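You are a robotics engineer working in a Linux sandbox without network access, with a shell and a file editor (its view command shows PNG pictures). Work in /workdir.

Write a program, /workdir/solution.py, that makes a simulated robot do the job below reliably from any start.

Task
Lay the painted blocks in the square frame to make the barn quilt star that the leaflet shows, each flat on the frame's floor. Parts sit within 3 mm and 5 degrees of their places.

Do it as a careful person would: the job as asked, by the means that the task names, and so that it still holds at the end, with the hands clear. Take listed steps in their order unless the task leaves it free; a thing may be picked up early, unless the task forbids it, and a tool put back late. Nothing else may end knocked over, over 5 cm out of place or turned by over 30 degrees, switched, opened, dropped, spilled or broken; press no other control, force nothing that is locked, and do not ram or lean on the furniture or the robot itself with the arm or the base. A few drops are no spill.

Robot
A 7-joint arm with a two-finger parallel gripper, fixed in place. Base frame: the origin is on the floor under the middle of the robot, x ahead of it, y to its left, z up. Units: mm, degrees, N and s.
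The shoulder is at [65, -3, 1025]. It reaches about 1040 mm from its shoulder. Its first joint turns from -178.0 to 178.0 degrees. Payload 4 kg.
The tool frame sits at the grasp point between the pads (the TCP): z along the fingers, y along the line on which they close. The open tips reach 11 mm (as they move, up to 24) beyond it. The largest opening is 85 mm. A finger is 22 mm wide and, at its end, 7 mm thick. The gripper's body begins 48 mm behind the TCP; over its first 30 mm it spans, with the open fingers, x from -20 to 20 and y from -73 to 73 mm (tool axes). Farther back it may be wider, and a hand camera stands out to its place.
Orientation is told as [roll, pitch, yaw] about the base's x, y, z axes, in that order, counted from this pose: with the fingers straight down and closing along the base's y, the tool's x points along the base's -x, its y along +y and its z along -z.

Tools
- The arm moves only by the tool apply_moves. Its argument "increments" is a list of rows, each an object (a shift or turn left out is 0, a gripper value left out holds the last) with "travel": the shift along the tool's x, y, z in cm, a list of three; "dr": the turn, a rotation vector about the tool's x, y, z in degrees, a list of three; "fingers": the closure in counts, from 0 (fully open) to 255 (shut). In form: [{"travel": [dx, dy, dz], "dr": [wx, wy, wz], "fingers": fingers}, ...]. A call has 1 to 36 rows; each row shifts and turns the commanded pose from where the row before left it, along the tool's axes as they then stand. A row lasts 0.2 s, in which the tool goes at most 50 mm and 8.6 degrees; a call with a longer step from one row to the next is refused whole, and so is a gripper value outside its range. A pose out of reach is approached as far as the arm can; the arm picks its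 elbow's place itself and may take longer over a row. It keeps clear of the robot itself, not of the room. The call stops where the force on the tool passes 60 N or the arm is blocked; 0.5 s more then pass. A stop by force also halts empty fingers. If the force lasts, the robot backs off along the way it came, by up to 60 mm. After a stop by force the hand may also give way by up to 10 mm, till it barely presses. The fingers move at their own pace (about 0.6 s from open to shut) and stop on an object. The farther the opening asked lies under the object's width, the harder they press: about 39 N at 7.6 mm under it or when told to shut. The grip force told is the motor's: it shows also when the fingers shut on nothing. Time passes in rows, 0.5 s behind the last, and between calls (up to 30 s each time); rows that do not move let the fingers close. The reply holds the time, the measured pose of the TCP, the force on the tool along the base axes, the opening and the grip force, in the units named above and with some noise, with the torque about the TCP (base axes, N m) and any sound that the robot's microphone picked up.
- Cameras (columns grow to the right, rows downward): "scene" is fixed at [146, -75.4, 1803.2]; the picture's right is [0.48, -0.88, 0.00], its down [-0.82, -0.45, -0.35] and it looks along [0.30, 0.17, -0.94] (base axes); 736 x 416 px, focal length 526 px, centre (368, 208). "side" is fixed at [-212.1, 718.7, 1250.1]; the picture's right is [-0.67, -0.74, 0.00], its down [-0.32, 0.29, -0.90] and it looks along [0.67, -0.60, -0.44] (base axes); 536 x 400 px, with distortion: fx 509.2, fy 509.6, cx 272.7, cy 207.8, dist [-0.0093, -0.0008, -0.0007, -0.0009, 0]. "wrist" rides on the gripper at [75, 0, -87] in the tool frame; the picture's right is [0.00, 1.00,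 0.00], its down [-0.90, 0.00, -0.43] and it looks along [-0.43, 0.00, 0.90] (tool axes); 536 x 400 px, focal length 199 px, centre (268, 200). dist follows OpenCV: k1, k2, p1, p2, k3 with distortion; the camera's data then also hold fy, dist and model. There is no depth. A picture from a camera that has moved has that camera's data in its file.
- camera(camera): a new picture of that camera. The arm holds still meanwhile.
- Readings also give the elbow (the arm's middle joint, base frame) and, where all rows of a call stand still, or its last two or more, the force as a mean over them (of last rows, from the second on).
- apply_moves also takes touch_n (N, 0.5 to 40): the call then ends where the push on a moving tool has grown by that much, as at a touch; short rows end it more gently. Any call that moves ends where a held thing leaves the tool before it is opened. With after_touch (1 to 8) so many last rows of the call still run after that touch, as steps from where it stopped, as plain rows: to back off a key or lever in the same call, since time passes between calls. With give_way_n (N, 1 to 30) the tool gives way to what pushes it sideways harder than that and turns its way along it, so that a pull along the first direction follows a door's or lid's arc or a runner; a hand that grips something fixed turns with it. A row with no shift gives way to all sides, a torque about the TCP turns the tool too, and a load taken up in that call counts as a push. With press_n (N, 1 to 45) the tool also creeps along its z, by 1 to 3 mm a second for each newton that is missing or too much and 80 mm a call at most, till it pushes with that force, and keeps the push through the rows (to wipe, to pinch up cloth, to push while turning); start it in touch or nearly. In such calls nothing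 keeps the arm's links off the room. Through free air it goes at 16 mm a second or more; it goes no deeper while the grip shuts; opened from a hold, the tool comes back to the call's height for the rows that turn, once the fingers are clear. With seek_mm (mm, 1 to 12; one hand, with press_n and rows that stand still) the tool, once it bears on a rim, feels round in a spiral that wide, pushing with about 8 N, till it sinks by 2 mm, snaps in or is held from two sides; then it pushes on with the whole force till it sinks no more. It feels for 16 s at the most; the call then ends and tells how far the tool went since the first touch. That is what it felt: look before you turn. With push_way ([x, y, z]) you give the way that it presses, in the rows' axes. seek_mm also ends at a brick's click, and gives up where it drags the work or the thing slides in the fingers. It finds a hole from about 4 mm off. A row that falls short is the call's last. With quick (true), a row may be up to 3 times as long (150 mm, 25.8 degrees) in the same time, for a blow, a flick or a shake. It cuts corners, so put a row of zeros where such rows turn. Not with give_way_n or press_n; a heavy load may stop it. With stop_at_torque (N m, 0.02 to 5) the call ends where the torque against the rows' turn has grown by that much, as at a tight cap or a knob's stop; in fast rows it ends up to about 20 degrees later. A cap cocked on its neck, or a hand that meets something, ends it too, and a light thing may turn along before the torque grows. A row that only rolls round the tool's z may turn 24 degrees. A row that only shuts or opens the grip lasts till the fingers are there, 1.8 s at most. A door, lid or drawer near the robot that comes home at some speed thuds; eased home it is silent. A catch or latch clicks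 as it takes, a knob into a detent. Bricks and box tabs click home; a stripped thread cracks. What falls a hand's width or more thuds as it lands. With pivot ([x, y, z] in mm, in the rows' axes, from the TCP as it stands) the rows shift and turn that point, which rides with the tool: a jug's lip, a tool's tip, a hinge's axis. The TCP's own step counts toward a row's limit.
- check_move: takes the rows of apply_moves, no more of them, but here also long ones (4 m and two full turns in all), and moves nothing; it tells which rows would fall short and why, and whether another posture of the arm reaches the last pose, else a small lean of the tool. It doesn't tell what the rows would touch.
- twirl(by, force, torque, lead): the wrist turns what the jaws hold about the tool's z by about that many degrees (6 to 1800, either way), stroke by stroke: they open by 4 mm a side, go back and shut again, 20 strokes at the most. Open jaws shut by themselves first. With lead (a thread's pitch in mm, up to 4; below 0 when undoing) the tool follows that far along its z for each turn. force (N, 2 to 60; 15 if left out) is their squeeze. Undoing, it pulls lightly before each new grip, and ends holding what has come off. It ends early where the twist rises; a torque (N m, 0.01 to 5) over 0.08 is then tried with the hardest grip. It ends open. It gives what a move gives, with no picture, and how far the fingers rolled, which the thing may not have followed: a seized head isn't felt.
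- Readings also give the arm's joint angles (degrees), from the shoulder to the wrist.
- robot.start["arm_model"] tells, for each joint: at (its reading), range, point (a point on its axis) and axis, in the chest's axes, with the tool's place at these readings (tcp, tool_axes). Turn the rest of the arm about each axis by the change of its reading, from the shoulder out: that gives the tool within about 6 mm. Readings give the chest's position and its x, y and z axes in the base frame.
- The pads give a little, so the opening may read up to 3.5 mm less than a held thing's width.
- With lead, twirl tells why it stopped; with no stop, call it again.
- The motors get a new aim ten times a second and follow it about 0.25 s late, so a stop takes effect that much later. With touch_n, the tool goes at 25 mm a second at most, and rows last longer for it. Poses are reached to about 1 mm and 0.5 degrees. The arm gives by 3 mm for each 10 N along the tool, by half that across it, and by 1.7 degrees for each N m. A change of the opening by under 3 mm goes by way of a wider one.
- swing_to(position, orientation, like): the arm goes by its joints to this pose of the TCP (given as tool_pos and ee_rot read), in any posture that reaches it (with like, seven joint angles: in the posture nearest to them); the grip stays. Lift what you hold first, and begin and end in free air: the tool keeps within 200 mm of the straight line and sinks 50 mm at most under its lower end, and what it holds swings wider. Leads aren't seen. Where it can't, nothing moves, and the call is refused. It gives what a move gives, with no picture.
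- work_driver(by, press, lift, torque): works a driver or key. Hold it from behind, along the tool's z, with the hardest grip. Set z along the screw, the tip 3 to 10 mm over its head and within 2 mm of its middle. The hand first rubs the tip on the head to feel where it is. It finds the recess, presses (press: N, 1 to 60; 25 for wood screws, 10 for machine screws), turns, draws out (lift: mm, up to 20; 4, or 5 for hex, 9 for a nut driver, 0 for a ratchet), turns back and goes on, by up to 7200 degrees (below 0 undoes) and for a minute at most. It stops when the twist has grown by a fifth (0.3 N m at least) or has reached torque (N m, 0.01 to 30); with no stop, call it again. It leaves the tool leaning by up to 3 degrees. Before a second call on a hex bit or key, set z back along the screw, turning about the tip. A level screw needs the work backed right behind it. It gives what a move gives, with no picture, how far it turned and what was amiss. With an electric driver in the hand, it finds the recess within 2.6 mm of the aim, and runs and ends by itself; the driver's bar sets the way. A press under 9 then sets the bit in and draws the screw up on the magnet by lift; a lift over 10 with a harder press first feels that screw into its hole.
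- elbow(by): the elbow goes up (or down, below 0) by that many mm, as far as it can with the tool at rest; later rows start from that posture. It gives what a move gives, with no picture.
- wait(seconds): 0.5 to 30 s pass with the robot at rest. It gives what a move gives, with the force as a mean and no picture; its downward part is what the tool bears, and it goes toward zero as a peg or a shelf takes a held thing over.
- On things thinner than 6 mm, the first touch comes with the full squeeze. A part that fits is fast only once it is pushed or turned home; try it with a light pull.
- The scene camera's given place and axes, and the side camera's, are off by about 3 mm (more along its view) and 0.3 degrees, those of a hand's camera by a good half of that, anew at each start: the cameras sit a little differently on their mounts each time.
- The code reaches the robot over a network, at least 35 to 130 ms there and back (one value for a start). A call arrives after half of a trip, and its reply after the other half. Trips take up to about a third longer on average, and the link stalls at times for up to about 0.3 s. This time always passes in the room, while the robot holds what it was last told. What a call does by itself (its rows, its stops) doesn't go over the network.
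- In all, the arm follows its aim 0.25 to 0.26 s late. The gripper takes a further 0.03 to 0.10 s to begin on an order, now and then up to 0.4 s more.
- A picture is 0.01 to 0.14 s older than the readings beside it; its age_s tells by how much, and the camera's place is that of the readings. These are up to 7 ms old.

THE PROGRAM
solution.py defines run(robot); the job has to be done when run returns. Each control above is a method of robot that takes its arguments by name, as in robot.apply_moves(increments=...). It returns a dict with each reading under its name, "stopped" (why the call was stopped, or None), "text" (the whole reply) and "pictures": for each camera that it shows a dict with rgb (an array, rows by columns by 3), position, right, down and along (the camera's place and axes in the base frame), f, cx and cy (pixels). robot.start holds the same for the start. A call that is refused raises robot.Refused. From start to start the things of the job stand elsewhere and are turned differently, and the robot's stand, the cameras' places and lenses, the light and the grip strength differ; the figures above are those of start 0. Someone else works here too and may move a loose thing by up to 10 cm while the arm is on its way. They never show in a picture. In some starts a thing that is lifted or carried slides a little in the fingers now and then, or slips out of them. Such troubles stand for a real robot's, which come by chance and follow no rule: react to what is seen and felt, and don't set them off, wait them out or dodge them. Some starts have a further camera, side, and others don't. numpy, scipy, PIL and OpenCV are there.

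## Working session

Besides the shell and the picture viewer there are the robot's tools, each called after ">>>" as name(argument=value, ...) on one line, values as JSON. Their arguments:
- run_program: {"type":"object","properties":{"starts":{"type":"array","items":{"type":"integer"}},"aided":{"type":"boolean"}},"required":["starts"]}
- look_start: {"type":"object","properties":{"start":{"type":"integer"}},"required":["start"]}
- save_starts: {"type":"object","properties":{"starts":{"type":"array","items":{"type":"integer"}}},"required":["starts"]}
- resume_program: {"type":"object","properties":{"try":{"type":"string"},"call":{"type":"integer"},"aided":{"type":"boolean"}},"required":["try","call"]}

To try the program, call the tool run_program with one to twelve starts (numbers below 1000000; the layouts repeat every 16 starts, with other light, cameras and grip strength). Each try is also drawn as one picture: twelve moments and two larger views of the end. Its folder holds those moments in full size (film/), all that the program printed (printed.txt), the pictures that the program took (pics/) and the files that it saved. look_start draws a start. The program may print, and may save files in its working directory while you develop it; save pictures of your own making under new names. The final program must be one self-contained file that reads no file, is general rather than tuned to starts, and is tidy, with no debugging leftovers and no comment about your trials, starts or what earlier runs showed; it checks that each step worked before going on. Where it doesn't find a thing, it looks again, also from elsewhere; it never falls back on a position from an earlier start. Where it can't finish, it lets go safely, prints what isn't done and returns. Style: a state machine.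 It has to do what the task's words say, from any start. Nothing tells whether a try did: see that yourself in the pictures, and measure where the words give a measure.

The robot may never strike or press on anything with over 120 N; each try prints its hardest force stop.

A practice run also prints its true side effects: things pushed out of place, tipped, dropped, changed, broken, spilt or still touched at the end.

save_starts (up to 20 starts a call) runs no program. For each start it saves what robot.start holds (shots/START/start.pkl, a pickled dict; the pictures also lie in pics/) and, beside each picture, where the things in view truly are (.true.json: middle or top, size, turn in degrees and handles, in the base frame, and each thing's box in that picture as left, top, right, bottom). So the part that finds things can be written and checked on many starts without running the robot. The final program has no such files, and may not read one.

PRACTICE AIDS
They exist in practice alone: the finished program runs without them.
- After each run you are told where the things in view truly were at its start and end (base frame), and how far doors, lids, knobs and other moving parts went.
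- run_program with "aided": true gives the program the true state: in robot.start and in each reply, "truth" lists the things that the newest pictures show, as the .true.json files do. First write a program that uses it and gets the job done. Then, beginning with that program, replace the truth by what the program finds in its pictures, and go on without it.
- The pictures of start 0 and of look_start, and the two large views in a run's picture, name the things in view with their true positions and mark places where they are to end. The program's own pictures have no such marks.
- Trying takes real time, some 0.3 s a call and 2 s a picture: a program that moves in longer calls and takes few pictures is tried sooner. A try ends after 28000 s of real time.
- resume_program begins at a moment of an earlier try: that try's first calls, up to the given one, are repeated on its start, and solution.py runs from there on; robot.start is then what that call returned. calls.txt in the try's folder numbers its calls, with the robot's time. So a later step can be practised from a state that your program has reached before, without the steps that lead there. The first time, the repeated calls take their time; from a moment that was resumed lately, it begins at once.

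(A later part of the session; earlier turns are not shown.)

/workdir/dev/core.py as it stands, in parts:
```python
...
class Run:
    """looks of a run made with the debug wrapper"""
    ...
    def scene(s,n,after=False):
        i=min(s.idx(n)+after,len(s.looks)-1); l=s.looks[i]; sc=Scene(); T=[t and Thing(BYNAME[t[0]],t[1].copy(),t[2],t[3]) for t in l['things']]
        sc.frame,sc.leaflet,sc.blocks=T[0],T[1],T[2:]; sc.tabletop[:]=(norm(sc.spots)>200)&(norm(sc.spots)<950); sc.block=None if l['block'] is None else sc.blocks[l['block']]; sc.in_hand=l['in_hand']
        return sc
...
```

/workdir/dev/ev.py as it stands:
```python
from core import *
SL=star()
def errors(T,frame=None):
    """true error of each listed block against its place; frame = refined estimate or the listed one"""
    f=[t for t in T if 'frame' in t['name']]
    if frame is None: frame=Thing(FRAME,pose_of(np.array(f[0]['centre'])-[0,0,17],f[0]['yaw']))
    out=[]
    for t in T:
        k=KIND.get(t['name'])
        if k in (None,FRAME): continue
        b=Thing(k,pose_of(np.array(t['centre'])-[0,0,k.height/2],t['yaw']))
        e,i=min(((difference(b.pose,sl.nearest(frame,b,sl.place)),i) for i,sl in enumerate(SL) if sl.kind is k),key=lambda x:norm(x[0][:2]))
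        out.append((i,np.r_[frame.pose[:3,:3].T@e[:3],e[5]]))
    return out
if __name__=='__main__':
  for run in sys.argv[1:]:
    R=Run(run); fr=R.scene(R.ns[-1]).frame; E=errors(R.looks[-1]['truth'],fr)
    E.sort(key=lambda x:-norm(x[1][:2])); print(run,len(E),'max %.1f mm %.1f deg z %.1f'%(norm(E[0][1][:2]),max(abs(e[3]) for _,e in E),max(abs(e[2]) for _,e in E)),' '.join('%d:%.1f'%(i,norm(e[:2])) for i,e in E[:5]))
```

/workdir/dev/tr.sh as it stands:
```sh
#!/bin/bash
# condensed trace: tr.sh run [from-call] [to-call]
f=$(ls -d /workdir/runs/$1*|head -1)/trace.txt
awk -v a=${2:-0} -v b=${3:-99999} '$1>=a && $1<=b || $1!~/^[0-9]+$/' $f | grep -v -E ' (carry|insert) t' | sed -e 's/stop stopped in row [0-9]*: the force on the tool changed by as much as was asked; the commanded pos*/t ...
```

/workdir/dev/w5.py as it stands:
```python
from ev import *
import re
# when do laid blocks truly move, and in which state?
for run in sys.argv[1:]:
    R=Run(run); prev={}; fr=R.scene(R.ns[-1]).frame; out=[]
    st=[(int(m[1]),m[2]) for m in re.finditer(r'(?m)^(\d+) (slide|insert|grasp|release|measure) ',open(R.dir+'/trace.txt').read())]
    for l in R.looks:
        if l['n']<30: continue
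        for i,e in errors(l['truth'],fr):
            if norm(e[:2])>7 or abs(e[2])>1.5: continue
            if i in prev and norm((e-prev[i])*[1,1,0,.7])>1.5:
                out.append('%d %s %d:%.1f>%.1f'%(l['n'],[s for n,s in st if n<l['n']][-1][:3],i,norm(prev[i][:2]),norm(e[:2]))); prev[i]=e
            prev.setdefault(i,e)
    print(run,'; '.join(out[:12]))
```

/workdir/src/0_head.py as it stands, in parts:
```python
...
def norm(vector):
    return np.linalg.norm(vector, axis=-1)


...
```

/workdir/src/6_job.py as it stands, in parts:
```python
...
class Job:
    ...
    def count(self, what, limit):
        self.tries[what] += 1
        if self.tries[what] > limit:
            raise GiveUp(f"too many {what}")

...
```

>>> run_program(starts=[2,7,9,11,12,13,14,15], aided=true)

```text
start 2: the program ran to its end; ended at 1024 s after 596 calls; force stops 0; side effects: none; picture: runs/015_start2/film.png
truly, at the start (base frame, mm): square quilt frame middle [478.0, 50.0, 757.0], turned -90.0 degrees; blue square block middle [582.0, -178.0, 749.0], turned 155.0 degrees; large cream triangle middle [412.0, -291.0, 749.0], turned -21.0 degrees; small red triangle middle [669.0, -296.0, 755.0], turned -47.0 degrees; small red triangle middle [306.0, -59.0, 755.0], turned -2.0 degrees; blue square block middle [507.0, 344.0, 749.0], turned -70.0 degrees; large cream triangle middle [486.0, -157.0, 749.0], turned -79.0 degrees; small red triangle middle [573.0, -361.0, 755.0], turned 115.0 degrees; small red triangle middle [304.0, 80.0, 755.0], turned 85.0 degrees; blue square block middle [593.0, 300.0, 749.0], turned 175.0 degrees; large cream triangle middle [387.0, 445.0, 749.0], turned 34.0 degrees; small red triangle middle [631.0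, 173.0, 755.0], turned 71.0 degrees; small red triangle middle [674.0, 325.0, 755.0], turned 18.0 degrees; blue square block middle [307.0, 315.0, 749.0], turned 85.0 degrees; large cream triangle middle [416.0, 266.0, 749.0], turned -65.0 degrees; small red triangle middle [289.0, 218.0, 755.0], turned -56.0 degrees
truly, at the end (base frame, mm): square quilt frame middle [490.0, 24.0, 757.0], turned -89.0 degrees; blue square block middle [557.0, 93.0, 776.0], turned -179.0 degrees; large cream triangle middle [422.0, 22.0, 776.0], turned -89.0 degrees; small red triangle middle [525.0, -33.0, 782.0], turned -44.0 degrees; small red triangle middle [522.0, 80.0, 782.0], turned -135.0 degrees; blue square block middle [424.0, -45.0, 776.0], turned -89.0 degrees; large cream triangle middle [559.0, 24.0, 776.0], turned 91.0 degrees; small red triangle middle [650.0, -164.0, 751.0], turned -63.0 degrees; small red triangle middle [546.0, 58.0, 782.0], turned 46.0 degrees; blue square block middle [421.0, 91.0, 776.0], turned -179.0 degrees; large cream triangle middle [491.0, -44.0, 776.0], turned 1.0 degrees; small red triangle middle [455.0, 81.0, 782.0], turned 135.0 degrees; small red triangle middle [458.0, -33.0, 782.0], turned 46.0 degrees; blue square block middle [559.0, -43.0, 776.0], turned 91.0 degrees; large cream triangle middle [490.0, 92.0, 776.0], turned -179.0 degrees; small red triangle middle [434.0, -10.0, 782.0], turned -134.0 degrees
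Not finished (too many stops of the arm). Not in place: 1 x red triangle.

start 7: the program ran to its end; ended at 615 s after 382 calls; force stops 0; side effects: none; picture: runs/015_start7/film.png
truly, at the start (base frame, mm): square quilt frame middle [445.0, 16.0, 757.0], turned -178.0 degrees; blue square block middle [718.0, -338.0, 749.0], turned 61.0 degrees; large cream triangle middle [297.0, -405.0, 749.0], turned 77.0 degrees; small red triangle middle [402.0, -345.0, 755.0], turned -124.0 degrees; small red triangle middle [309.0, -295.0, 755.0], turned -136.0 degrees; blue square block middle [526.0, 406.0, 749.0], turned -33.0 degrees; large cream triangle middle [425.0, -457.0, 749.0], turned 29.0 degrees; small red triangle middle [361.0, -178.0, 755.0], turned 48.0 degrees; small red triangle middle [275.0, -89.0, 755.0], turned 48.0 degrees; blue square block middle [388.0, 266.0, 749.0], turned 21.0 degrees; large cream triangle middle [289.0, 151.0, 749.0], turned -95.0 degrees; small red triangle middle [480.0, 270.0, 755.0], turned -96.0 degrees; small red triangle middle [480.0, 189.0, 755.0], turned -120.0 degrees; blue square block middle [333.0, 375.0, 749.0], turned -30.0 degrees; large cream triangle middle [576.0, 183.0, 749.0], turned 166.0 degrees; small red triangle middle [673.0, 335.0, 755.0], turned 40.0 degrees
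truly, at the end (base frame, mm): square quilt frame middle [445.0, 16.0, 757.0], turned -178.0 degrees; blue square block middle [515.0, -48.0, 776.0], turned 92.0 degrees; large cream triangle middle [376.0, 14.0, 776.0], turned -88.0 degrees; small red triangle middle [414.0, -42.0, 782.0], turned 47.0 degrees; small red triangle middle [389.0, -19.0, 782.0], turned -133.0 degrees; blue square block middle [379.0, -54.0, 776.0], turned -88.0 degrees; large cream triangle middle [448.0, -52.0, 776.0], turned 2.0 degrees; small red triangle middle [409.0, 72.0, 782.0], turned 137.0 degrees; small red triangle middle [475.0, 74.0, 782.0], turned -133.0 degrees; blue square block middle [510.0, 87.0, 776.0], turned 2.0 degrees; large cream triangle middle [513.0, 19.0, 776.0], turned 92.0 degrees; small red triangle middle [387.0, 48.0, 782.0], turned -43.0 degrees; small red triangle middle [501.0, 52.0, 782.0], turned 47.0 degrees; blue square block middle [375.0, 82.0, 776.0], turned -88.0 degrees; large cream triangle middle [443.0, 85.0, 776.0], turned -178.0 degrees; small red triangle middle [481.0, -39.0, 782.0], turned -44.0 degrees
The star is laid.

start 9: the program ran to its end; ended at 691 s after 446 calls; force stops 0; side effects: none; picture: runs/015_start9/film.png
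truly, at the start (base frame, mm): square quilt frame middle [501.0, 113.0, 757.0], turned -179.0 degrees; blue square block middle [281.0, -183.0, 749.0], turned 135.0 degrees; large cream triangle middle [431.0, -192.0, 749.0], turned -10.0 degrees; small red triangle middle [492.0, -56.0, 755.0], turned 59.0 degrees; small red triangle middle [331.0, 84.0, 755.0], turned 124.0 degrees; blue square block middle [560.0, 467.0, 749.0], turned 121.0 degrees; large cream triangle middle [535.0, -152.0, 749.0], turned 70.0 degrees; small red triangle middle [615.0, -67.0, 755.0], turned -1.0 degrees; small red triangle middle [604.0, -249.0, 755.0], turned -26.0 degrees; blue square block middle [369.0, 351.0, 749.0], turned -153.0 degrees; large cream triangle middle [379.0, 512.0, 749.0], turned 87.0 degrees; small red triangle middle [657.0, 545.0, 755.0], turned -167.0 degrees; small red triangle middle [692.0, 428.0, 755.0], turned -154.0 degrees; blue square block middle [343.0, 261.0, 749.0], turned 167.0 degrees; large cream triangle middle [477.0, 276.0, 749.0], turned -167.0 degrees; small red triangle middle [589.0, 299.0, 755.0], turned 106.0 degrees
truly, at the end (base frame, mm): square quilt frame middle [501.0, 113.0, 757.0], turned -179.0 degrees; blue square block middle [570.0, 45.0, 776.0], turned -179.0 degrees; large cream triangle middle [433.0, 112.0, 776.0], turned -89.0 degrees; small red triangle middle [558.0, 147.0, 782.0], turned 45.0 degrees; small red triangle middle [534.0, 169.0, 782.0], turned -134.0 degrees; blue square block middle [434.0, 44.0, 776.0], turned 91.0 degrees; large cream triangle middle [501.0, 181.0, 776.0], turned -179.0 degrees; small red triangle middle [444.0, 145.0, 782.0], turned -45.0 degrees; small red triangle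 middle [467.0, 55.0, 782.0], turned 46.0 degrees; blue square block middle [433.0, 180.0, 776.0], turned -179.0 degrees; large cream triangle middle [501.0, 44.0, 776.0], turned 1.0 degrees; small red triangle middle [559.0, 79.0, 782.0], turned 136.0 degrees; small red triangle middle [535.0, 56.0, 782.0], turned -44.0 degrees; blue square block middle [568.0, 182.0, 776.0], turned 91.0 degrees; large cream triangle middle [570.0, 112.0, 776.0], turned 91.0 degrees; small red triangle middle [467.0, 170.0, 782.0], turned 136.0 degrees
The star is laid.

start 11: the program ran to its end; ended at 715 s after 477 calls; force stops 0; side effects: none; picture: runs/015_start11/film.png
truly, at the start (base frame, mm): square quilt frame middle [515.0, -14.0, 757.0], turned -91.0 degrees; blue square block middle [579.0, -165.0, 749.0], turned -92.0 degrees; large cream triangle middle [427.0, -478.0, 749.0], turned 136.0 degrees; small red triangle middle [631.0, -317.0, 755.0], turned 128.0 degrees; small red triangle middle [337.0, -345.0, 755.0], turned 173.0 degrees; blue square block middle [393.0, 521.0, 749.0], turned -76.0 degrees; large cream triangle middle [483.0, -214.0, 749.0], turned -81.0 degrees; small red triangle middle [523.0, -418.0, 755.0], turned -1.0 degrees; small red triangle middle [515.0, -320.0, 755.0], turned -65.0 degrees; blue square block middle [335.0, 133.0, 749.0], turned -163.0 degrees; large cream triangle middle [335.0, 385.0, 749.0], turned -2.0 degrees; small red triangle middle [684.0, 359.0, 755.0], turned 81.0 degrees; small red triangle middle [547.0, 145.0, 755.0], turned -32.0 degrees; blue square block middle [358.0, 213.0, 749.0], turned -126.0 degrees; large cream triangle middle [449.0, 191.0, 749.0], turned 76.0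 degrees; small red triangle middle [568.0, 344.0, 755.0], turned -180.0 degrees
truly, at the end (base frame, mm): square quilt frame middle [515.0, -14.0, 757.0], turned -91.0 degrees; blue square block middle [449.0, 56.0, 776.0], turned -1.0 degrees; large cream triangle middle [447.0, -12.0, 776.0], turned -91.0 degrees; small red triangle middle [481.0, -70.0, 782.0], turned 44.0 degrees; small red triangle middle [571.0, -48.0, 782.0], turned 134.0 degrees; blue square block middle [585.0, 53.0, 776.0], turned -91.0 degrees; large cream triangle middle [584.0, -14.0, 776.0], turned -91.0 degrees; small red triangle middle [573.0, 20.0, 782.0], turned 44.0 degrees; small red triangle middle [457.0, -46.0, 782.0], turned -137.0 degrees; blue square block middle [446.0, -80.0, 776.0], turned 179.0 degrees; large cream triangle middle [517.0, 55.0, 776.0], turned 179.0 degrees; small red triangle middle [551.0, 42.0, 782.0], turned -136.0 degrees; small red triangle middle [482.0, 44.0, 782.0], turned 134.0 degrees; blue square block middle [582.0, -83.0, 776.0], turned 179.0 degrees; large cream triangle middle [514.0, -82.0, 776.0], turned -1.0 degrees; small red triangle middle [549.0, -72.0, 782.0], turned -46.0 degrees
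The star is laid.

start 12: the program ran to its end; ended at 563 s after 374 calls; force stops 0; side effects: none; picture: runs/015_start12/film.png
truly, at the start (base frame, mm): square quilt frame middle [504.0, 58.0, 757.0], turned -97.0 degrees; blue square block middle [313.0, -273.0, 749.0], turned 106.0 degrees; large cream triangle middle [548.0, -131.0, 749.0], turned 157.0 degrees; small red triangle middle [461.0, -396.0, 755.0], turned -165.0 degrees; small red triangle middle [500.0, -252.0, 755.0], turned 76.0 degrees; blue square block middle [388.0, 472.0, 749.0], turned -151.0 degrees; large cream triangle middle [418.0, -203.0, 749.0], turned -106.0 degrees; small red triangle middle [633.0, -136.0, 755.0], turned 89.0 degrees; small red triangle middle [580.0, -264.0, 755.0], turned -160.0 degrees; blue square block middle [317.0, -37.0, 749.0], turned 71.0 degrees; large cream triangle middle [531.0, 493.0, 749.0], turned -45.0 degrees; small red triangle middle [519.0, 361.0, 755.0], turned -75.0 degrees; small red triangle middle [445.0, 366.0, 755.0], turned 58.0 degrees; blue square block middle [309.0, 229.0, 749.0], turned -51.0 degrees; large cream triangle middle [424.0, 241.0, 749.0], turned -87.0 degrees; small red triangle middle [586.0, 266.0, 755.0], turned -41.0 degrees
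truly, at the end (base frame, mm): square quilt frame middle [504.0, 58.0, 757.0], turned -97.0 degrees; blue square block middle [563.0, -17.0, 776.0], turned 173.0 degrees; large cream triangle middle [511.0, 126.0, 776.0], turned 173.0 degrees; small red triangle middle [544.0, 110.0, 782.0], turned -142.0 degrees; small red triangle middle [465.0, 6.0, 782.0], turned 38.0 degrees; blue square block middle [579.0, 118.0, 776.0], turned 173.0 degrees; large cream triangle middle [496.0, -10.0, 776.0], turned -7.0 degrees; small red triangle middle [443.0, 32.0, 782.0], turned -141.0 degrees; small red triangle middle [556.0, 18.0, 782.0], turned 129.0 degrees; blue square block middle [445.0, 134.0, 776.0], turned 83.0 degrees; large cream triangle middle [571.0, 49.0, 776.0], turned 83.0 degrees; small red triangle middle [450.0, 97.0, 782.0], turned -52.0 degrees; small red triangle middle [530.0, -2.0, 782.0], turned -53.0 degrees; blue square block middle [428.0, -1.0, 776.0], turned -97.0 degrees; large cream triangle middle [435.0, 66.0, 776.0], turned -97.0 degrees; small red triangle middle [477.0, 118.0, 782.0], turned 128.0 degrees
The star is laid.

start 13: the program ran to its end; ended at 578 s after 397 calls; force stops 0; side effects: none; picture: runs/015_start13/film.png
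truly, at the start (base frame, mm): square quilt frame middle [371.0, 378.0, 757.0], turned -37.0 degrees; blue square block middle [527.0, 299.0, 749.0], turned -128.0 degrees; large cream triangle middle [693.0, -52.0, 749.0], turned -98.0 degrees; small red triangle middle [743.0, 229.0, 755.0], turned 49.0 degrees; small red triangle middle [773.0, 61.0, 755.0], turned -179.0 degrees; blue square block middle [423.0, 631.0, 749.0], turned -53.0 degrees; large cream triangle middle [667.0, 251.0, 749.0], turned -143.0 degrees; small red triangle middle [742.0, 381.0, 755.0], turned 137.0 degrees; small red triangle middle [562.0, 211.0, 755.0], turned 153.0 degrees; blue square block middle [36.0, 576.0, 749.0], turned 20.0 degrees; large cream triangle middle [157.0, 516.0, 749.0], turned 15.0 degrees; small red triangle middle [299.0, 749.0, 755.0], turned 94.0 degrees; small red triangle middle [535.0, 460.0, 755.0], turned 145.0 degrees; blue square block middle [106.0, 432.0, 749.0], turned -65.0 degrees; large cream triangle middle [94.0, 621.0, 749.0], turned -52.0 degrees; small red triangle middle [308.0, 628.0, 755.0], turned 57.0 degrees
truly, at the end (base frame, mm): square quilt frame middle [371.0, 378.0, 757.0], turned -37.0 degrees; blue square block middle [358.0, 474.0, 776.0], turned -127.0 degrees; large cream triangle middle [426.0, 337.0, 776.0], turned 53.0 degrees; small red triangle middle [396.0, 318.0, 782.0], turned 98.0 degrees; small red triangle middle [437.0, 372.0, 782.0], turned 8.0 degrees; blue square block middle [276.0, 365.0, 776.0], turned -37.0 degrees; large cream triangle middle [316.0, 420.0, 776.0], turned -127.0 degrees; small red triangle middle [432.0, 403.0, 782.0], turned -172.0 degrees; small red triangle middle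 [306.0, 385.0, 782.0], turned -171.0 degrees; blue square block middle [466.0, 392.0, 776.0], turned -37.0 degrees; large cream triangle middle [413.0, 433.0, 776.0], turned 143.0 degrees; small red triangle middle [364.0, 312.0, 782.0], turned -82.0 degrees; small red triangle middle [379.0, 444.0, 782.0], turned 98.0 degrees; blue square block middle [384.0, 283.0, 776.0], turned -127.0 degrees; large cream triangle middle [330.0, 323.0, 776.0], turned -37.0 degrees; small red triangle middle [309.0, 352.0, 782.0], turned 8.0 degrees
The star is laid.

start 14: the program ran to its end; ended at 590 s after 382 calls; force stops 0; side effects: none; picture: runs/015_start14/film.png
truly, at the start (base frame, mm): square quilt frame middle [439.0, 53.0, 757.0], turned -178.0 degrees; blue square block middle [398.0, -383.0, 749.0], turned 22.0 degrees; large cream triangle middle [329.0, -153.0, 749.0], turned 46.0 degrees; small red triangle middle [574.0, -220.0, 755.0], turned 105.0 degrees; small red triangle middle [308.0, -289.0, 755.0], turned -3.0 degrees; blue square block middle [347.0, 418.0, 749.0], turned -141.0 degrees; large cream triangle middle [617.0, -90.0, 749.0], turned -63.0 degrees; small red triangle middle [553.0, -308.0, 755.0], turned 133.0 degrees; small red triangle middle [423.0, -295.0, 755.0], turned -37.0 degrees; blue square block middle [636.0, 478.0, 749.0], turned -37.0 degrees; large cream triangle middle [398.0, 579.0, 749.0], turned -15.0 degrees; small red triangle middle [546.0, 490.0, 755.0], turned -75.0 degrees; small red triangle middle [522.0, 371.0, 755.0], turned 6.0 degrees; blue square block middle [301.0, 263.0, 749.0], turned -79.0 degrees; large cream triangle middle [452.0, 330.0, 749.0], turned 92.0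 degrees; small red triangle middle [466.0, 476.0, 755.0], turned -115.0 degrees
truly, at the end (base frame, mm): square quilt frame middle [439.0, 53.0, 757.0], turned -178.0 degrees; blue square block middle [374.0, -17.0, 776.0], turned 92.0 degrees; large cream triangle middle [437.0, 121.0, 776.0], turned -178.0 degrees; small red triangle middle [496.0, 88.0, 782.0], turned 47.0 degrees; small red triangle middle [384.0, 19.0, 782.0], turned -133.0 degrees; blue square block middle [369.0, 119.0, 776.0], turned -178.0 degrees; large cream triangle middle [508.0, 55.0, 776.0], turned 92.0 degrees; small red triangle middle [408.0, -4.0, 782.0], turned 47.0 degrees; small red triangle middle [403.0, 109.0, 782.0], turned 137.0 degrees; blue square block middle [510.0, -13.0, 776.0], turned -88.0 degrees; large cream triangle middle [442.0, -16.0, 776.0], turned 2.0 degrees; small red triangle middle [499.0, 21.0, 782.0], turned 137.0 degrees; small red triangle middle [471.0, 111.0, 782.0], turned -133.0 degrees; blue square block middle [505.0, 123.0, 776.0], turned -88.0 degrees; large cream triangle middle [371.0, 51.0, 776.0], turned -88.0 degrees; small red triangle middle [475.0, -3.0, 782.0], turned -43.0 degrees
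The star is laid.

start 15: the program ran to its end; ended at 625 s after 392 calls; force stops 0; side effects: none; picture: runs/015_start15/film.png
truly, at the start (base frame, mm): square quilt frame middle [363.0, 392.0, 757.0], turned 57.0 degrees; blue square block middle [542.0, 44.0, 749.0], turned -49.0 degrees; large cream triangle middle [673.0, 127.0, 749.0], turned -21.0 degrees; small red triangle middle [780.0, 166.0, 755.0], turned -102.0 degrees; small red triangle middle [601.0, 301.0, 755.0], turned -121.0 degrees; blue square block middle [-10.0, 507.0, 749.0], turned 153.0 degrees; large cream triangle middle [472.0, 204.0, 749.0], turned -34.0 degrees; small red triangle middle [681.0, 340.0, 755.0], turned -16.0 degrees; small red triangle middle [552.0, 225.0, 755.0], turned -19.0 degrees; blue square block middle [103.0, 482.0, 749.0], turned 6.0 degrees; large cream triangle middle [87.0, 614.0, 749.0], turned -52.0 degrees; small red triangle middle [191.0, 753.0, 755.0], turned -112.0 degrees; small red triangle middle [330.0, 607.0, 755.0], turned -167.0 degrees; blue square block middle [211.0, 485.0, 749.0], turned -56.0 degrees; large cream triangle middle [209.0, 288.0, 749.0], turned -28.0 degrees; small red triangle middle [199.0, 648.0, 755.0], turned -41.0 degrees
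truly, at the end (base frame, mm): square quilt frame middle [363.0, 392.0, 757.0], turned 57.0 degrees; blue square block middle [384.0, 298.0, 776.0], turned -33.0 degrees; large cream triangle middle [420.0, 354.0, 776.0], turned 57.0 degrees; small red triangle middle [423.0, 420.0, 782.0], turned -168.0 degrees; small red triangle middle [305.0, 361.0, 782.0], turned 12.0 degrees; blue square block middle [457.0, 412.0, 776.0], turned 147.0 degrees; large cream triangle middle [306.0, 428.0, 776.0], turned -123.0 degrees; small red triangle middle [393.0, 332.0, 782.0], turned 102.0 degrees; small red triangle middle [298.0, 394.0, 782.0], turned -168.0 degrees; blue square block middle [269.0, 371.0, 776.0], turned -33.0 degrees; large cream triangle middle [327.0, 334.0, 776.0], turned -33.0 degrees; small red triangle middle [428.0, 389.0, 782.0], turned 12.0 degrees; small red triangle middle [334.0, 449.0, 782.0], turned -78.0 degrees; blue square block middle [343.0, 486.0, 776.0], turned -33.0 degrees; large cream triangle middle [400.0, 450.0, 776.0], turned 147.0 degrees; small red triangle middle [361.0, 326.0, 782.0], turned -77.0 degrees
The star is laid.
```

```bash
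cd /workdir/dev; cat > sm.py <<'EOF'
from ev import *
import re,os
for d in sorted(glob.glob('/workdir/runs/%s_*'%sys.argv[1])):
    run=os.path.basename(d); R=Run(run+'/'); tr=open(d+'/trace.txt').read(); T=[l['truth'] for l in R.looks if l['truth']]
    E=sorted(errors(T[-1],R.scene(R.ns[-1]).frame),key=lambda x:-norm(x[1][:2]))
    print(run,len(E),' '.join('%d:%.1f'%(i,norm(e[:2])) for i,e in E[:3]),'%.1f°'%max(abs(e[3]) for _,e in E),'|',*['%s %d'%(k,tr.count(p)) for k,p in(('slide',' slide t'),('SLID','SLID'),('aside',' put_aside'),('slip','recover_from'),('ins',' insert t'),('exam',' examine'),('meas',' measure t'),('stop','back_off'),('lost','   lost'),('new','   new')) if tr.count(p)],'|',tr.strip().split()[-1])
EOF
python sm.py 015; python w5.py 015_start7 015_start9 015_start11 015_start12 015_start13 015_start14 015_start15; grep -h measured ../runs/015*/trace.txt | cut -c1-100 | head -30; ./tr.sh 015_start2 | grep -n -B12 -A30 -m1 recover | cut -c1-170
```

```text
015_start7 
015_start9 
015_start11 
015_start12 
015_start13 
015_start14 
015_start15 
132    stop stopped in row 7: the held thing left the tool; the commanded pose is now the measured o
365    measured 12 worst 7:[1.5 -0.2 -0.1] 9:[-0.2 1.4 -0.2] 11:[-0.5 1.2 -0.4]
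476    measured 17 worst 15:[1.3 0.6 -0.4] 7:[1.2 -0.8 0.0] 13:[-0.5 -1.3 0.2]
285    measured 13 worst 5:[-0.5 1.1 0.4] 6:[-0.8 -0.8 0.3] 7:[-1.2 -0.1 0.1]
373    measured 17 worst 16:[-1.3 -0.2 -0.3] 7:[-1.2 -0.5 -0.0] 6:[-1.3 0.2 -0.1]
396    measured 17 worst 12:[-1.9 0.6 -0.1] 16:[-1.2 -0.9 -0.4] 13:[-0.7 -1.2 0.2]
335    measured 15 worst 14:[-0.2 1.3 0.3] 1:[-0.9 0.9 0.1] 6:[-1.1 0.6 0.4]
381    measured 17 worst 16:[1.7 -1.2 0.0] 14:[-0.2 1.5 0.2] 7:[0.2 -1.4 0.1]
345    measured 15 worst 10:[-1.1 -1.4 -0.2] 6:[-1.0 -1.1 0.2] 12:[-0.6 -1.3 -0.0]
391    measured 17 worst 16:[-1.3 -1.0 0.0] 15:[-0.8 1.2 0.1] 7:[-1.1 -0.9 0.1]
366    measured 16 worst 10:[-0.1 -1.7 -0.5] 7:[-0.9 -1.1 0.3] 1:[-0.8 1.1 0.0]
376    stop stopped in row 15: the held thing left the tool; the commanded pose is now the measured 
552    measured 16 worst 10:[-0.2 -1.9 -0.5] 7:[-0.9 -1.2 0.2] 9:[-1.3 -0.4 0.3]
267    measured 12 worst 10:[-1.1 -0.4 0.3] 6:[-0.8 -0.7 0.0] 1:[-0.7 0.7 0.2]
381    measured 17 worst 10:[-1.3 -0.5 0.1] 6:[-1.2 -0.4 0.1] 14:[-0.1 -1.2 0.1]
264    measured 12 worst 2:[-0.6 -1.0 -0.1] 8:[0.1 -1.1 -0.3] 5:[0.4 1.0 0.1]
429    measured 17 worst 4:[1.0 3.3 -0.2] 14:[-1.8 -0.9 0.1] 7:[-1.2 -1.1 -0.2]
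445    measured 17 worst 4:[0.9 -1.9 0.1] 7:[-1.4 -1.3 0.2] 14:[-1.7 -0.7 -0.2]
90-336 release t526 red [457.4 -34.5 787.7 45.6 0.1]
91-340 PLACED 14 [-0.4 -0.4 -0.2] True True
92-340 approach t530 red [669.9 -296.5 740.1 -46.4 0.0]
93-342 grasp t537 slot 15 direct w30 lean 0 cost 0 open 42
94-354 touch [525.3, -35.1, 813.6] [0.0, 0.5, 0.4]
95-354 release t556 red [525.3 -34.3 789.3 -44.4 0.3]
96-358 PLACED 15 [-0.3 -1.6 0.0] True True
97-358 measure t560
98-366 measured 16 worst 10:[-0.1 -1.7 -0.5] 7:[-0.9 -1.1 0.3] 1:[-0.8 1.1 0.0]
99-366 approach t575 red [572.9 -361.1 740.1 115.5 0.0]
100-368 grasp t586 slot 16 direct w30 lean 0 cost 2 open 42
101-376 stop stopped in row 15: the held thing left the tool; the commanded pose is now the measured on [549.5, -9.2, 858.9] [0.5, 0.6, 0.3]
102:376 recover_from_slip t598
103-379 new red [613.2 -111.4 740.1] False
104-379 look_around t601 red [549.7 -9.7 767.1 135.9 0.0]
105-385 examine t616 red [613.2 -111.4 740.1 175.3 0.0]
106-391 frame moved [-1.5 0.8 -0.1]
107-391 approach t627 red [615.6 -94.2 754.2 -5.0 89.6]
108-393 grasp t636 slot 16 ASIDE w58 lean 48 cost 30 open 70
109-401 examine t647 red [615.6 -94.2 754.2 -5.0 89.6]
110-403 lost red [615.6 -94.2 754.2]
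111-403 new red [619.2 -93.8 740.1] False
112-407 examine t660 red [619.2 -93.8 740.1 21.6 0.0]
113-413 make_room t670 red [618.0 -77.8 753.8 22.8 89.6]
114-413 slide t670 red [618.0 -77.8 753.8 22.8 89.6]
115-415 lost red [618.0 -77.8 753.8]
116-415 new red [626.6 -92.2 740.1] False
117-415 examine t678 red [626.6 -92.2 740.1 -170.4 0.0]
118-421 new red [608.2 -102.9 740.1] False
119-421 examine t691 red [608.2 -102.9 740.1 156.2 0.0]
120-425 lost red [608.2 -102.9 740.1]
121-427 lost red [629.1 -105.8 754.7]
122-427 new red [624.8 -93.8 740.1] False
123-427 examine t704 red [624.8 -93.8 740.1 -155.0 0.0]
124-433 make_room t714 red [617.9 -77.8 753.7 22.3 89.7]
125-433 slide t714 red [617.9 -77.8 753.7 22.3 89.7]
126-435 lost red [617.9 -77.8 753.7]
127-435 new red [626.2 -92.4 740.1] False
128-435 examine t722 red [626.2 -92.4 740.1 -170.1 0.0]
129-441 new red [608.3 -102.6 740.1] False
130-441 examine t735 red [608.3 -102.6 740.1 156.1 0.0]
131-447 make_room t748 red [629.1 -105.7 754.8 -156.4 89.7]
132-447 slide t748 red [629.1 -105.7 754.8 -156.4 89.7]Traceback (most recent call last):
  File "/workdir/dev/sm.py", line 4, in <module>
    run=os.path.basename(d); R=Run(run+'/'); tr=open(d+'/trace.txt').read(); T=[l['truth'] for l in R.looks if l['truth']]
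                               ~~~^^^^^^^^^
  File "/workdir/dev/core.py", line 36, in __init__
    s.dir=glob.glob(f'/workdir/runs/{run}*')[0]; d=pickle.load(open(s.dir+'/dev.pkl','rb')); s.looks=d['looks']; s.log=d['log']
                                                               ~~~~^^^^^^^^^^^^^^^^^^^^^^^
NotADirectoryError: [Errno 20] Not a directory: '/workdir/runs/015_start11/dev.pkl/dev.pkl'
```

```bash
cd /workdir; ls; wc -l src/*; cat build.sh; cat src/0_head.py src/1_shapes.py
```

```text
build.sh
dev
pics
runs
shots
solution.py
src
start0
v
  100 src/0_head.py
  185 src/1_shapes.py
  246 src/2_vision.py
  121 src/3_arm.py
  324 src/4_scene.py
  149 src/5_plan.py
  576 src/6_job.py
 1701 total
#!/bin/bash
cd /workdir; cat src/[0-9]*.py > solution.py; [ "$1" = final ] || cat dev/debug.py >> solution.py; python -c "import ast;ast.parse(open('solution.py').read())"; wc -l solution.py
"""Lays the painted blocks in the square frame to make the barn quilt star.

A state machine (class Job) follows the leaflet's order: blue corners, cream sides, centre, red points.
Everything is located with the hand camera by fitting prisms of known size to its pictures.
Units are mm, degrees and N; a pose is a 4 x 4 matrix in the base frame.
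"""
import collections
import contextlib
import functools

import cv2
import numpy as np
from scipy.spatial import ConvexHull
from scipy.spatial.transform import Rotation

UP = np.array([0.0, 0.0, 1.0])


# ---------------------------------------------------------------- poses

def wrap(angle, period=360.0):
    return (angle + period / 2) % period - period / 2


def pose_of(place=(0, 0, 0), yaw=0.0, tilt=(0, 0, 0)):
    """The pose at a place, turned by yaw about z and then by the rotation vector tilt."""
    pose = np.eye(4)
    pose[:3, :3] = (Rotation.from_rotvec(tilt, degrees=True) * Rotation.from_euler("z", yaw, degrees=True)).as_matrix()
    pose[:3, 3] = place
    return pose


def inverse(pose):
    return np.linalg.inv(pose)


def apply(pose, points):
    """Points carried by a pose, or by each of a stack of poses."""
    return np.asarray(points, float) @ np.swapaxes(pose[..., :3, :3], -1, -2) + (
        pose[..., None, :3, 3] if pose.ndim > 2 else pose[:3, 3])


def nudged(pose, step):
    """The pose shifted by step[:3] and turned about its origin by step[3:], in base axes; steps may be stacked."""
    step = np.asarray(step, float)
    out = np.broadcast_to(pose, step.shape[:-1] + (4, 4)).copy()
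    out[..., :3, :3] = Rotation.from_rotvec(step[..., 3:], degrees=True).as_matrix() @ pose[..., :3, :3]
    out[..., :3, 3] += step[..., :3]
    return out


def difference(to, start):
    """The step that nudges start onto to."""
    turn = Rotation.from_matrix(to[:3, :3] @ start[:3, :3].T).as_rotvec(degrees=True)
    return np.concatenate([to[:3, 3] - start[:3, 3], turn])


def raised(pose, height):
    return nudged(pose, [0, 0, height, 0, 0, 0])


def backed(pose, distance):
    return pose @ pose_of((0, 0, -distance))


def yaw_and_tilt(pose):
    """The yaw and the tilt from which pose_of makes this pose."""
    axis = np.cross(UP, pose[:3, 2])
    sine = np.linalg.norm(axis)
    tilt = axis / max(sine, 1e-9) * np.degrees(np.arctan2(sine, pose[2, 2]))
    level = Rotation.from_rotvec(-tilt, degrees=True).as_matrix() @ pose[:3, :3]
    return np.degrees(np.arctan2(level[1, 0], level[0, 0])), tilt


def yaw_of(pose):
    return yaw_and_tilt(pose)[0]


def angle_between(directions, direction):
    return np.degrees(np.arccos(np.clip(directions @ direction, -1, 1)))


def tilt_of(pose):
    return angle_between(pose[:3, 2], UP)


def set_down(direction):
    """The least turn that makes a direction point down."""
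    pose = np.eye(4)
    pose[:3, :3] = Rotation.align_vectors([-UP], [direction])[0].as_matrix()
    return pose


def norm(vector):
    return np.linalg.norm(vector, axis=-1)


def heading(angle):
    return np.array([np.cos(np.radians(angle)), np.sin(np.radians(angle)), 0.0])


# ---------------------------------------------------------------- shapes

HIDDEN, TABLE, RED, BLUE, YELLOW, WOOD, DARK, PALE = range(8)


def square(side, yaw=0.0):
    return np.array([heading(yaw + 45 + 90 * k)[:2] for k in range(4)]) * side / np.sqrt(2)


def triangle(height):
    """A right-angled triangle: its long side runs along x, its apex points to +y."""
    return np.array([[height, -height / 2], [0, height / 2], [-height, -height / 2]])


def along_outline(outline, spacing):
    """Points spread along a closed polygon."""
    return np.vstack([np.linspace(a, b, int(np.ceil(norm(b - a) / spacing)), endpoint=False)
                      for a, b in zip(outline, np.roll(outline, -1, axis=0))])


def over_outline(outline, spacing, inset=0.0):
    """Points on a grid within a convex polygon, at least inset from its border."""
    low, high = outline.min(axis=0), outline.max(axis=0)
    axes = [np.linspace(a, b, int((b - a) / spacing) + 2) for a, b in zip(low + inset, high - inset)]
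    grid = np.stack(np.meshgrid(*axes), axis=-1).reshape(-1, 2)
    contour = outline.astype(np.float32)
    return grid[[cv2.pointPolygonTest(contour, tuple(point), True) > inset - 0.01 for point in grid]]


def at_height(points, z):
    return np.column_stack([points, np.full(len(points), float(z))])


class Solid:
    """A convex body made of rings of corners, listed counterclockwise and from the bottom up."""

    def __init__(self, rings, colour=DARK, spacing=2.5):
        self.colour = colour
        self.corners = np.vstack(rings)
        self.middle = self.corners.mean(axis=0)
        size, last = len(rings[0]), len(self.corners) - len(rings[0])
        faces = [list(range(size))[::-1], list(range(last, last + size))]
        faces += [[r + k, r + (k + 1) % size, r + size + (k + 1) % size, r + size + k]
                  for r in range(0, last, size) for k in range(size)]
        a, b, c = (self.corners[[face[k] for face in faces]] for k in range(3))
        self.normals = np.cross(b - a, c - b)
        self.normals /= norm(self.normals)[:, None]
        self.offsets = (self.normals * a).sum(axis=1)
        self.face_middles = np.array([self.corners[face].mean(axis=0) for face in faces])
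        meeting = {}
        for number, face in enumerate(faces):
            for ends in zip(face, face[1:] + face[:1]):
                meeting.setdefault(tuple(sorted(ends)), []).append(number)
        self.edges = np.array(list(meeting))
        marks = []
        for (i, j), sides in meeting.items():
            run = self.corners[j] - self.corners[i]
            count = max(1, int(norm(run) / spacing))
            marks += [(self.corners[i] + run * (k + 0.5) / count, run / norm(run), sides) for k in range(count)]
        self.marks, self.mark_runs, self.mark_faces = map(np.array, zip(*marks))

    def distance(self, points):
        """How far points lie outside the farthest face; below 0 is inside."""
        return (points @ self.normals.T - self.offsets).max(axis=-1)

    def hides(self, eye, points):
        """Whether the body stands between the eye and each point."""
        room = self.offsets + 0.3 - self.normals @ eye
        rate = (points - eye) @ self.normals.T
        crossing = room / np.where(abs(rate) < 1e-9, 1e-9, rate)
        enters = np.where(rate < -1e-9, crossing, 0).max(axis=1)
        leaves = np.where(rate < -1e-9, 1, crossing).min(axis=1)
        return enters < np.minimum(leaves, 1 - 1.5 / norm(points - eye))


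def prism(outline, bottom, top, colour=DARK, spacing=2.5):
    return Solid([at_height(outline, bottom), at_height(outline, top)], colour, spacing)


class Kind:
    """A sort of thing, with its origin in its underside.

    tops are points on its upper faces; turns and flips are the rotations that leave it as it was."""

    def __init__(self, name, solids, tops, count=1, yaws=(0,), two_sided=False):
        self.name, self.solids, self.count = name, solids, count
        self.corners = np.vstack([solid.corners for solid in solids])
        self.points = np.vstack([solid.marks for solid in solids] + [self.corners])
        self.height = self.corners[:, 2].max()
        self.radius = norm(self.corners[:, :2]).max()
        self.turns = [pose_of(yaw=yaw) for yaw in yaws]
        self.flips = [np.eye(4)] + [pose_of((0, 0, self.height), tilt=(0, 180, 0))] * two_sided
        self.surface = np.vstack([self.points, tops])


def block_kind(name, layers, count, yaws=(0,)):
    """A block made of layers (outline, bottom, top, colour); its probes are points that show those colours."""
    solids = [prism(*layer) for layer in layers]
    tops = [at_height(over_outline(outline, 4, 2.5), top) for outline, _, top, _ in layers]
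    tops = [top[[all(other.distance(point + UP) > 1.5 for other in solids if other is not solid) for point in top]]
            for top, solid in zip(tops, solids)]
    kind = Kind(name, solids, np.vstack(tops), count, yaws, two_sided=len(layers) == 1)
    kind.outline, kind.probes = layers[0][0], np.vstack(tops)
    kind.probe_colours = np.repeat([solid.colour for solid in solids], [len(top) for top in tops])
    return kind


def on_sheet(points):
    """Points (across, up) of the leaflet's sheet, whose foot runs along y and which leans back toward +x."""
    across, up = np.asarray(points, float).T
    return np.column_stack([up * np.sin(np.radians(SHEET_LEAN)), across, up * np.cos(np.radians(SHEET_LEAN))])


def leaflet_ring(up, depth):
    left, right = on_sheet([(-SHEET_WIDTH / 2, up), (SHEET_WIDTH / 2, up)])
    return np.array([left, left + [depth, 0, 0], right + [depth, 0, 0], right])


UNIT, GAP = 45.0, 1.2
FRAME_OPENING = 4 * UNIT + GAP
FRAME_SIDE, FLOOR_HEIGHT, RIM_HEIGHT, RIM_BEVEL = FRAME_OPENING + 40, 27.0, 34.0, 1.2
SHEET_WIDTH, SHEET_LENGTH, SHEET_LEAN = 420.0, 297.0, 30.0
SHEET = np.array([[-1, 0], [1, 0], [1, 1], [-1, 1]]) * [SHEET_WIDTH / 2, SHEET_LENGTH]
QUARTERS = (0, 90, 180, 270)

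FRAME = Kind("frame", [Solid([at_height(square(FRAME_SIDE), 0), at_height(square(FRAME_SIDE), RIM_HEIGHT - RIM_BEVEL),
                              at_height(square(FRAME_SIDE - 2 * RIM_BEVEL), RIM_HEIGHT)], DARK, 5)],
             np.vstack([at_height(over_outline(square(FRAME_OPENING), 6), FLOOR_HEIGHT)]
                       + [at_height(along_outline(square(FRAME_OPENING + 10 * k), 5), RIM_HEIGHT) for k in range(5)]),
             yaws=QUARTERS)
LEAFLET = Kind("leaflet", [Solid([leaflet_ring(0, 205), leaflet_ring(SHEET_LENGTH, 5)], PALE, 15)],
               on_sheet(over_outline(SHEET, 18)))
CORNER = block_kind("blue square", [(square(43.7), 0, 18, BLUE)], 4, QUARTERS)
SIDE = block_kind("cream triangle", [(triangle(43.3), 0, 18, PALE)], 4)
CENTRE = block_kind("centre block", [(square(88.6), 0, 18, RED), (square(44, 45), 18, 36, YELLOW)], 1, QUARTERS)
POINT = block_kind("red triangle", [(triangle(30.1), 0, 30, RED)], 8)
BLOCKS = (CORNER, SIDE, CENTRE, POINT)


class Thing:
    """Something on the table. sure says that its edges were found in place, from seen_from mm away."""

    def __init__(self, kind, pose, sure=True, seen_from=np.inf):
        self.kind, self.pose, self.sure, self.seen_from = kind, pose, sure, seen_from

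    @property
    def place(self):
        return self.pose[:3, 3]

    @property
    def middle(self):
        return apply(self.pose, [0, 0, self.kind.height / 2])

    def distance(self, points):
        local = apply(inverse(self.pose), points)
        return np.min([solid.distance(local) for solid in self.kind.solids], axis=0)


FINGERS_DOWN = np.diag([-1.0, 1.0, -1.0, 1.0])
OPENINGS = [0, 18.4, 25.2, 32.1, 38, 45.4, 52, 65.5, 85]
COUNTS = [255, 200, 180, 160, 140, 120, 100, 60, 0]
TIP_REACH = [23.8, 24.4, 23.9, 23.3, 22.7, 21.7, 20.7, 17.2, 10.7]


def tip_reach(opening):
    """How far the fingertips stand beyond the TCP."""
    return float(np.interp(opening, OPENINGS, TIP_REACH))


def slab(half_width, near, far, z):
    """A rectangle across the tool's z."""
    return np.array([[x, y, z] for x, y in ((-half_width, near), (half_width, near), (half_width, far), (-half_width, far))])


def gripper_parts(opening):
    """The gripper in the tool frame, as pairs of rectangles that span convex parts."""
    pad, tip = opening / 2, tip_reach(opening)
    finger = [(slab(11, pad, pad + 7, tip), slab(11, pad, pad + 7, tip - 38)),
              (slab(7.5, pad + 5, pad + 14, tip - 6), slab(7.5, pad + 5, pad + 14, tip - 42)),
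              (slab(19, pad, pad + 20, tip - 42), slab(20, 8, 30, -70)),
              (slab(14, pad + 10, pad + 20, tip - 44), slab(16, 45, 55 + pad / 2.2, -62))]
    return finger + [tuple(ring * [1, -1, 1] for ring in part) for part in finger] + [
        (slab(20, -40, 40, -54), slab(38, -45, 45, -80))]
```

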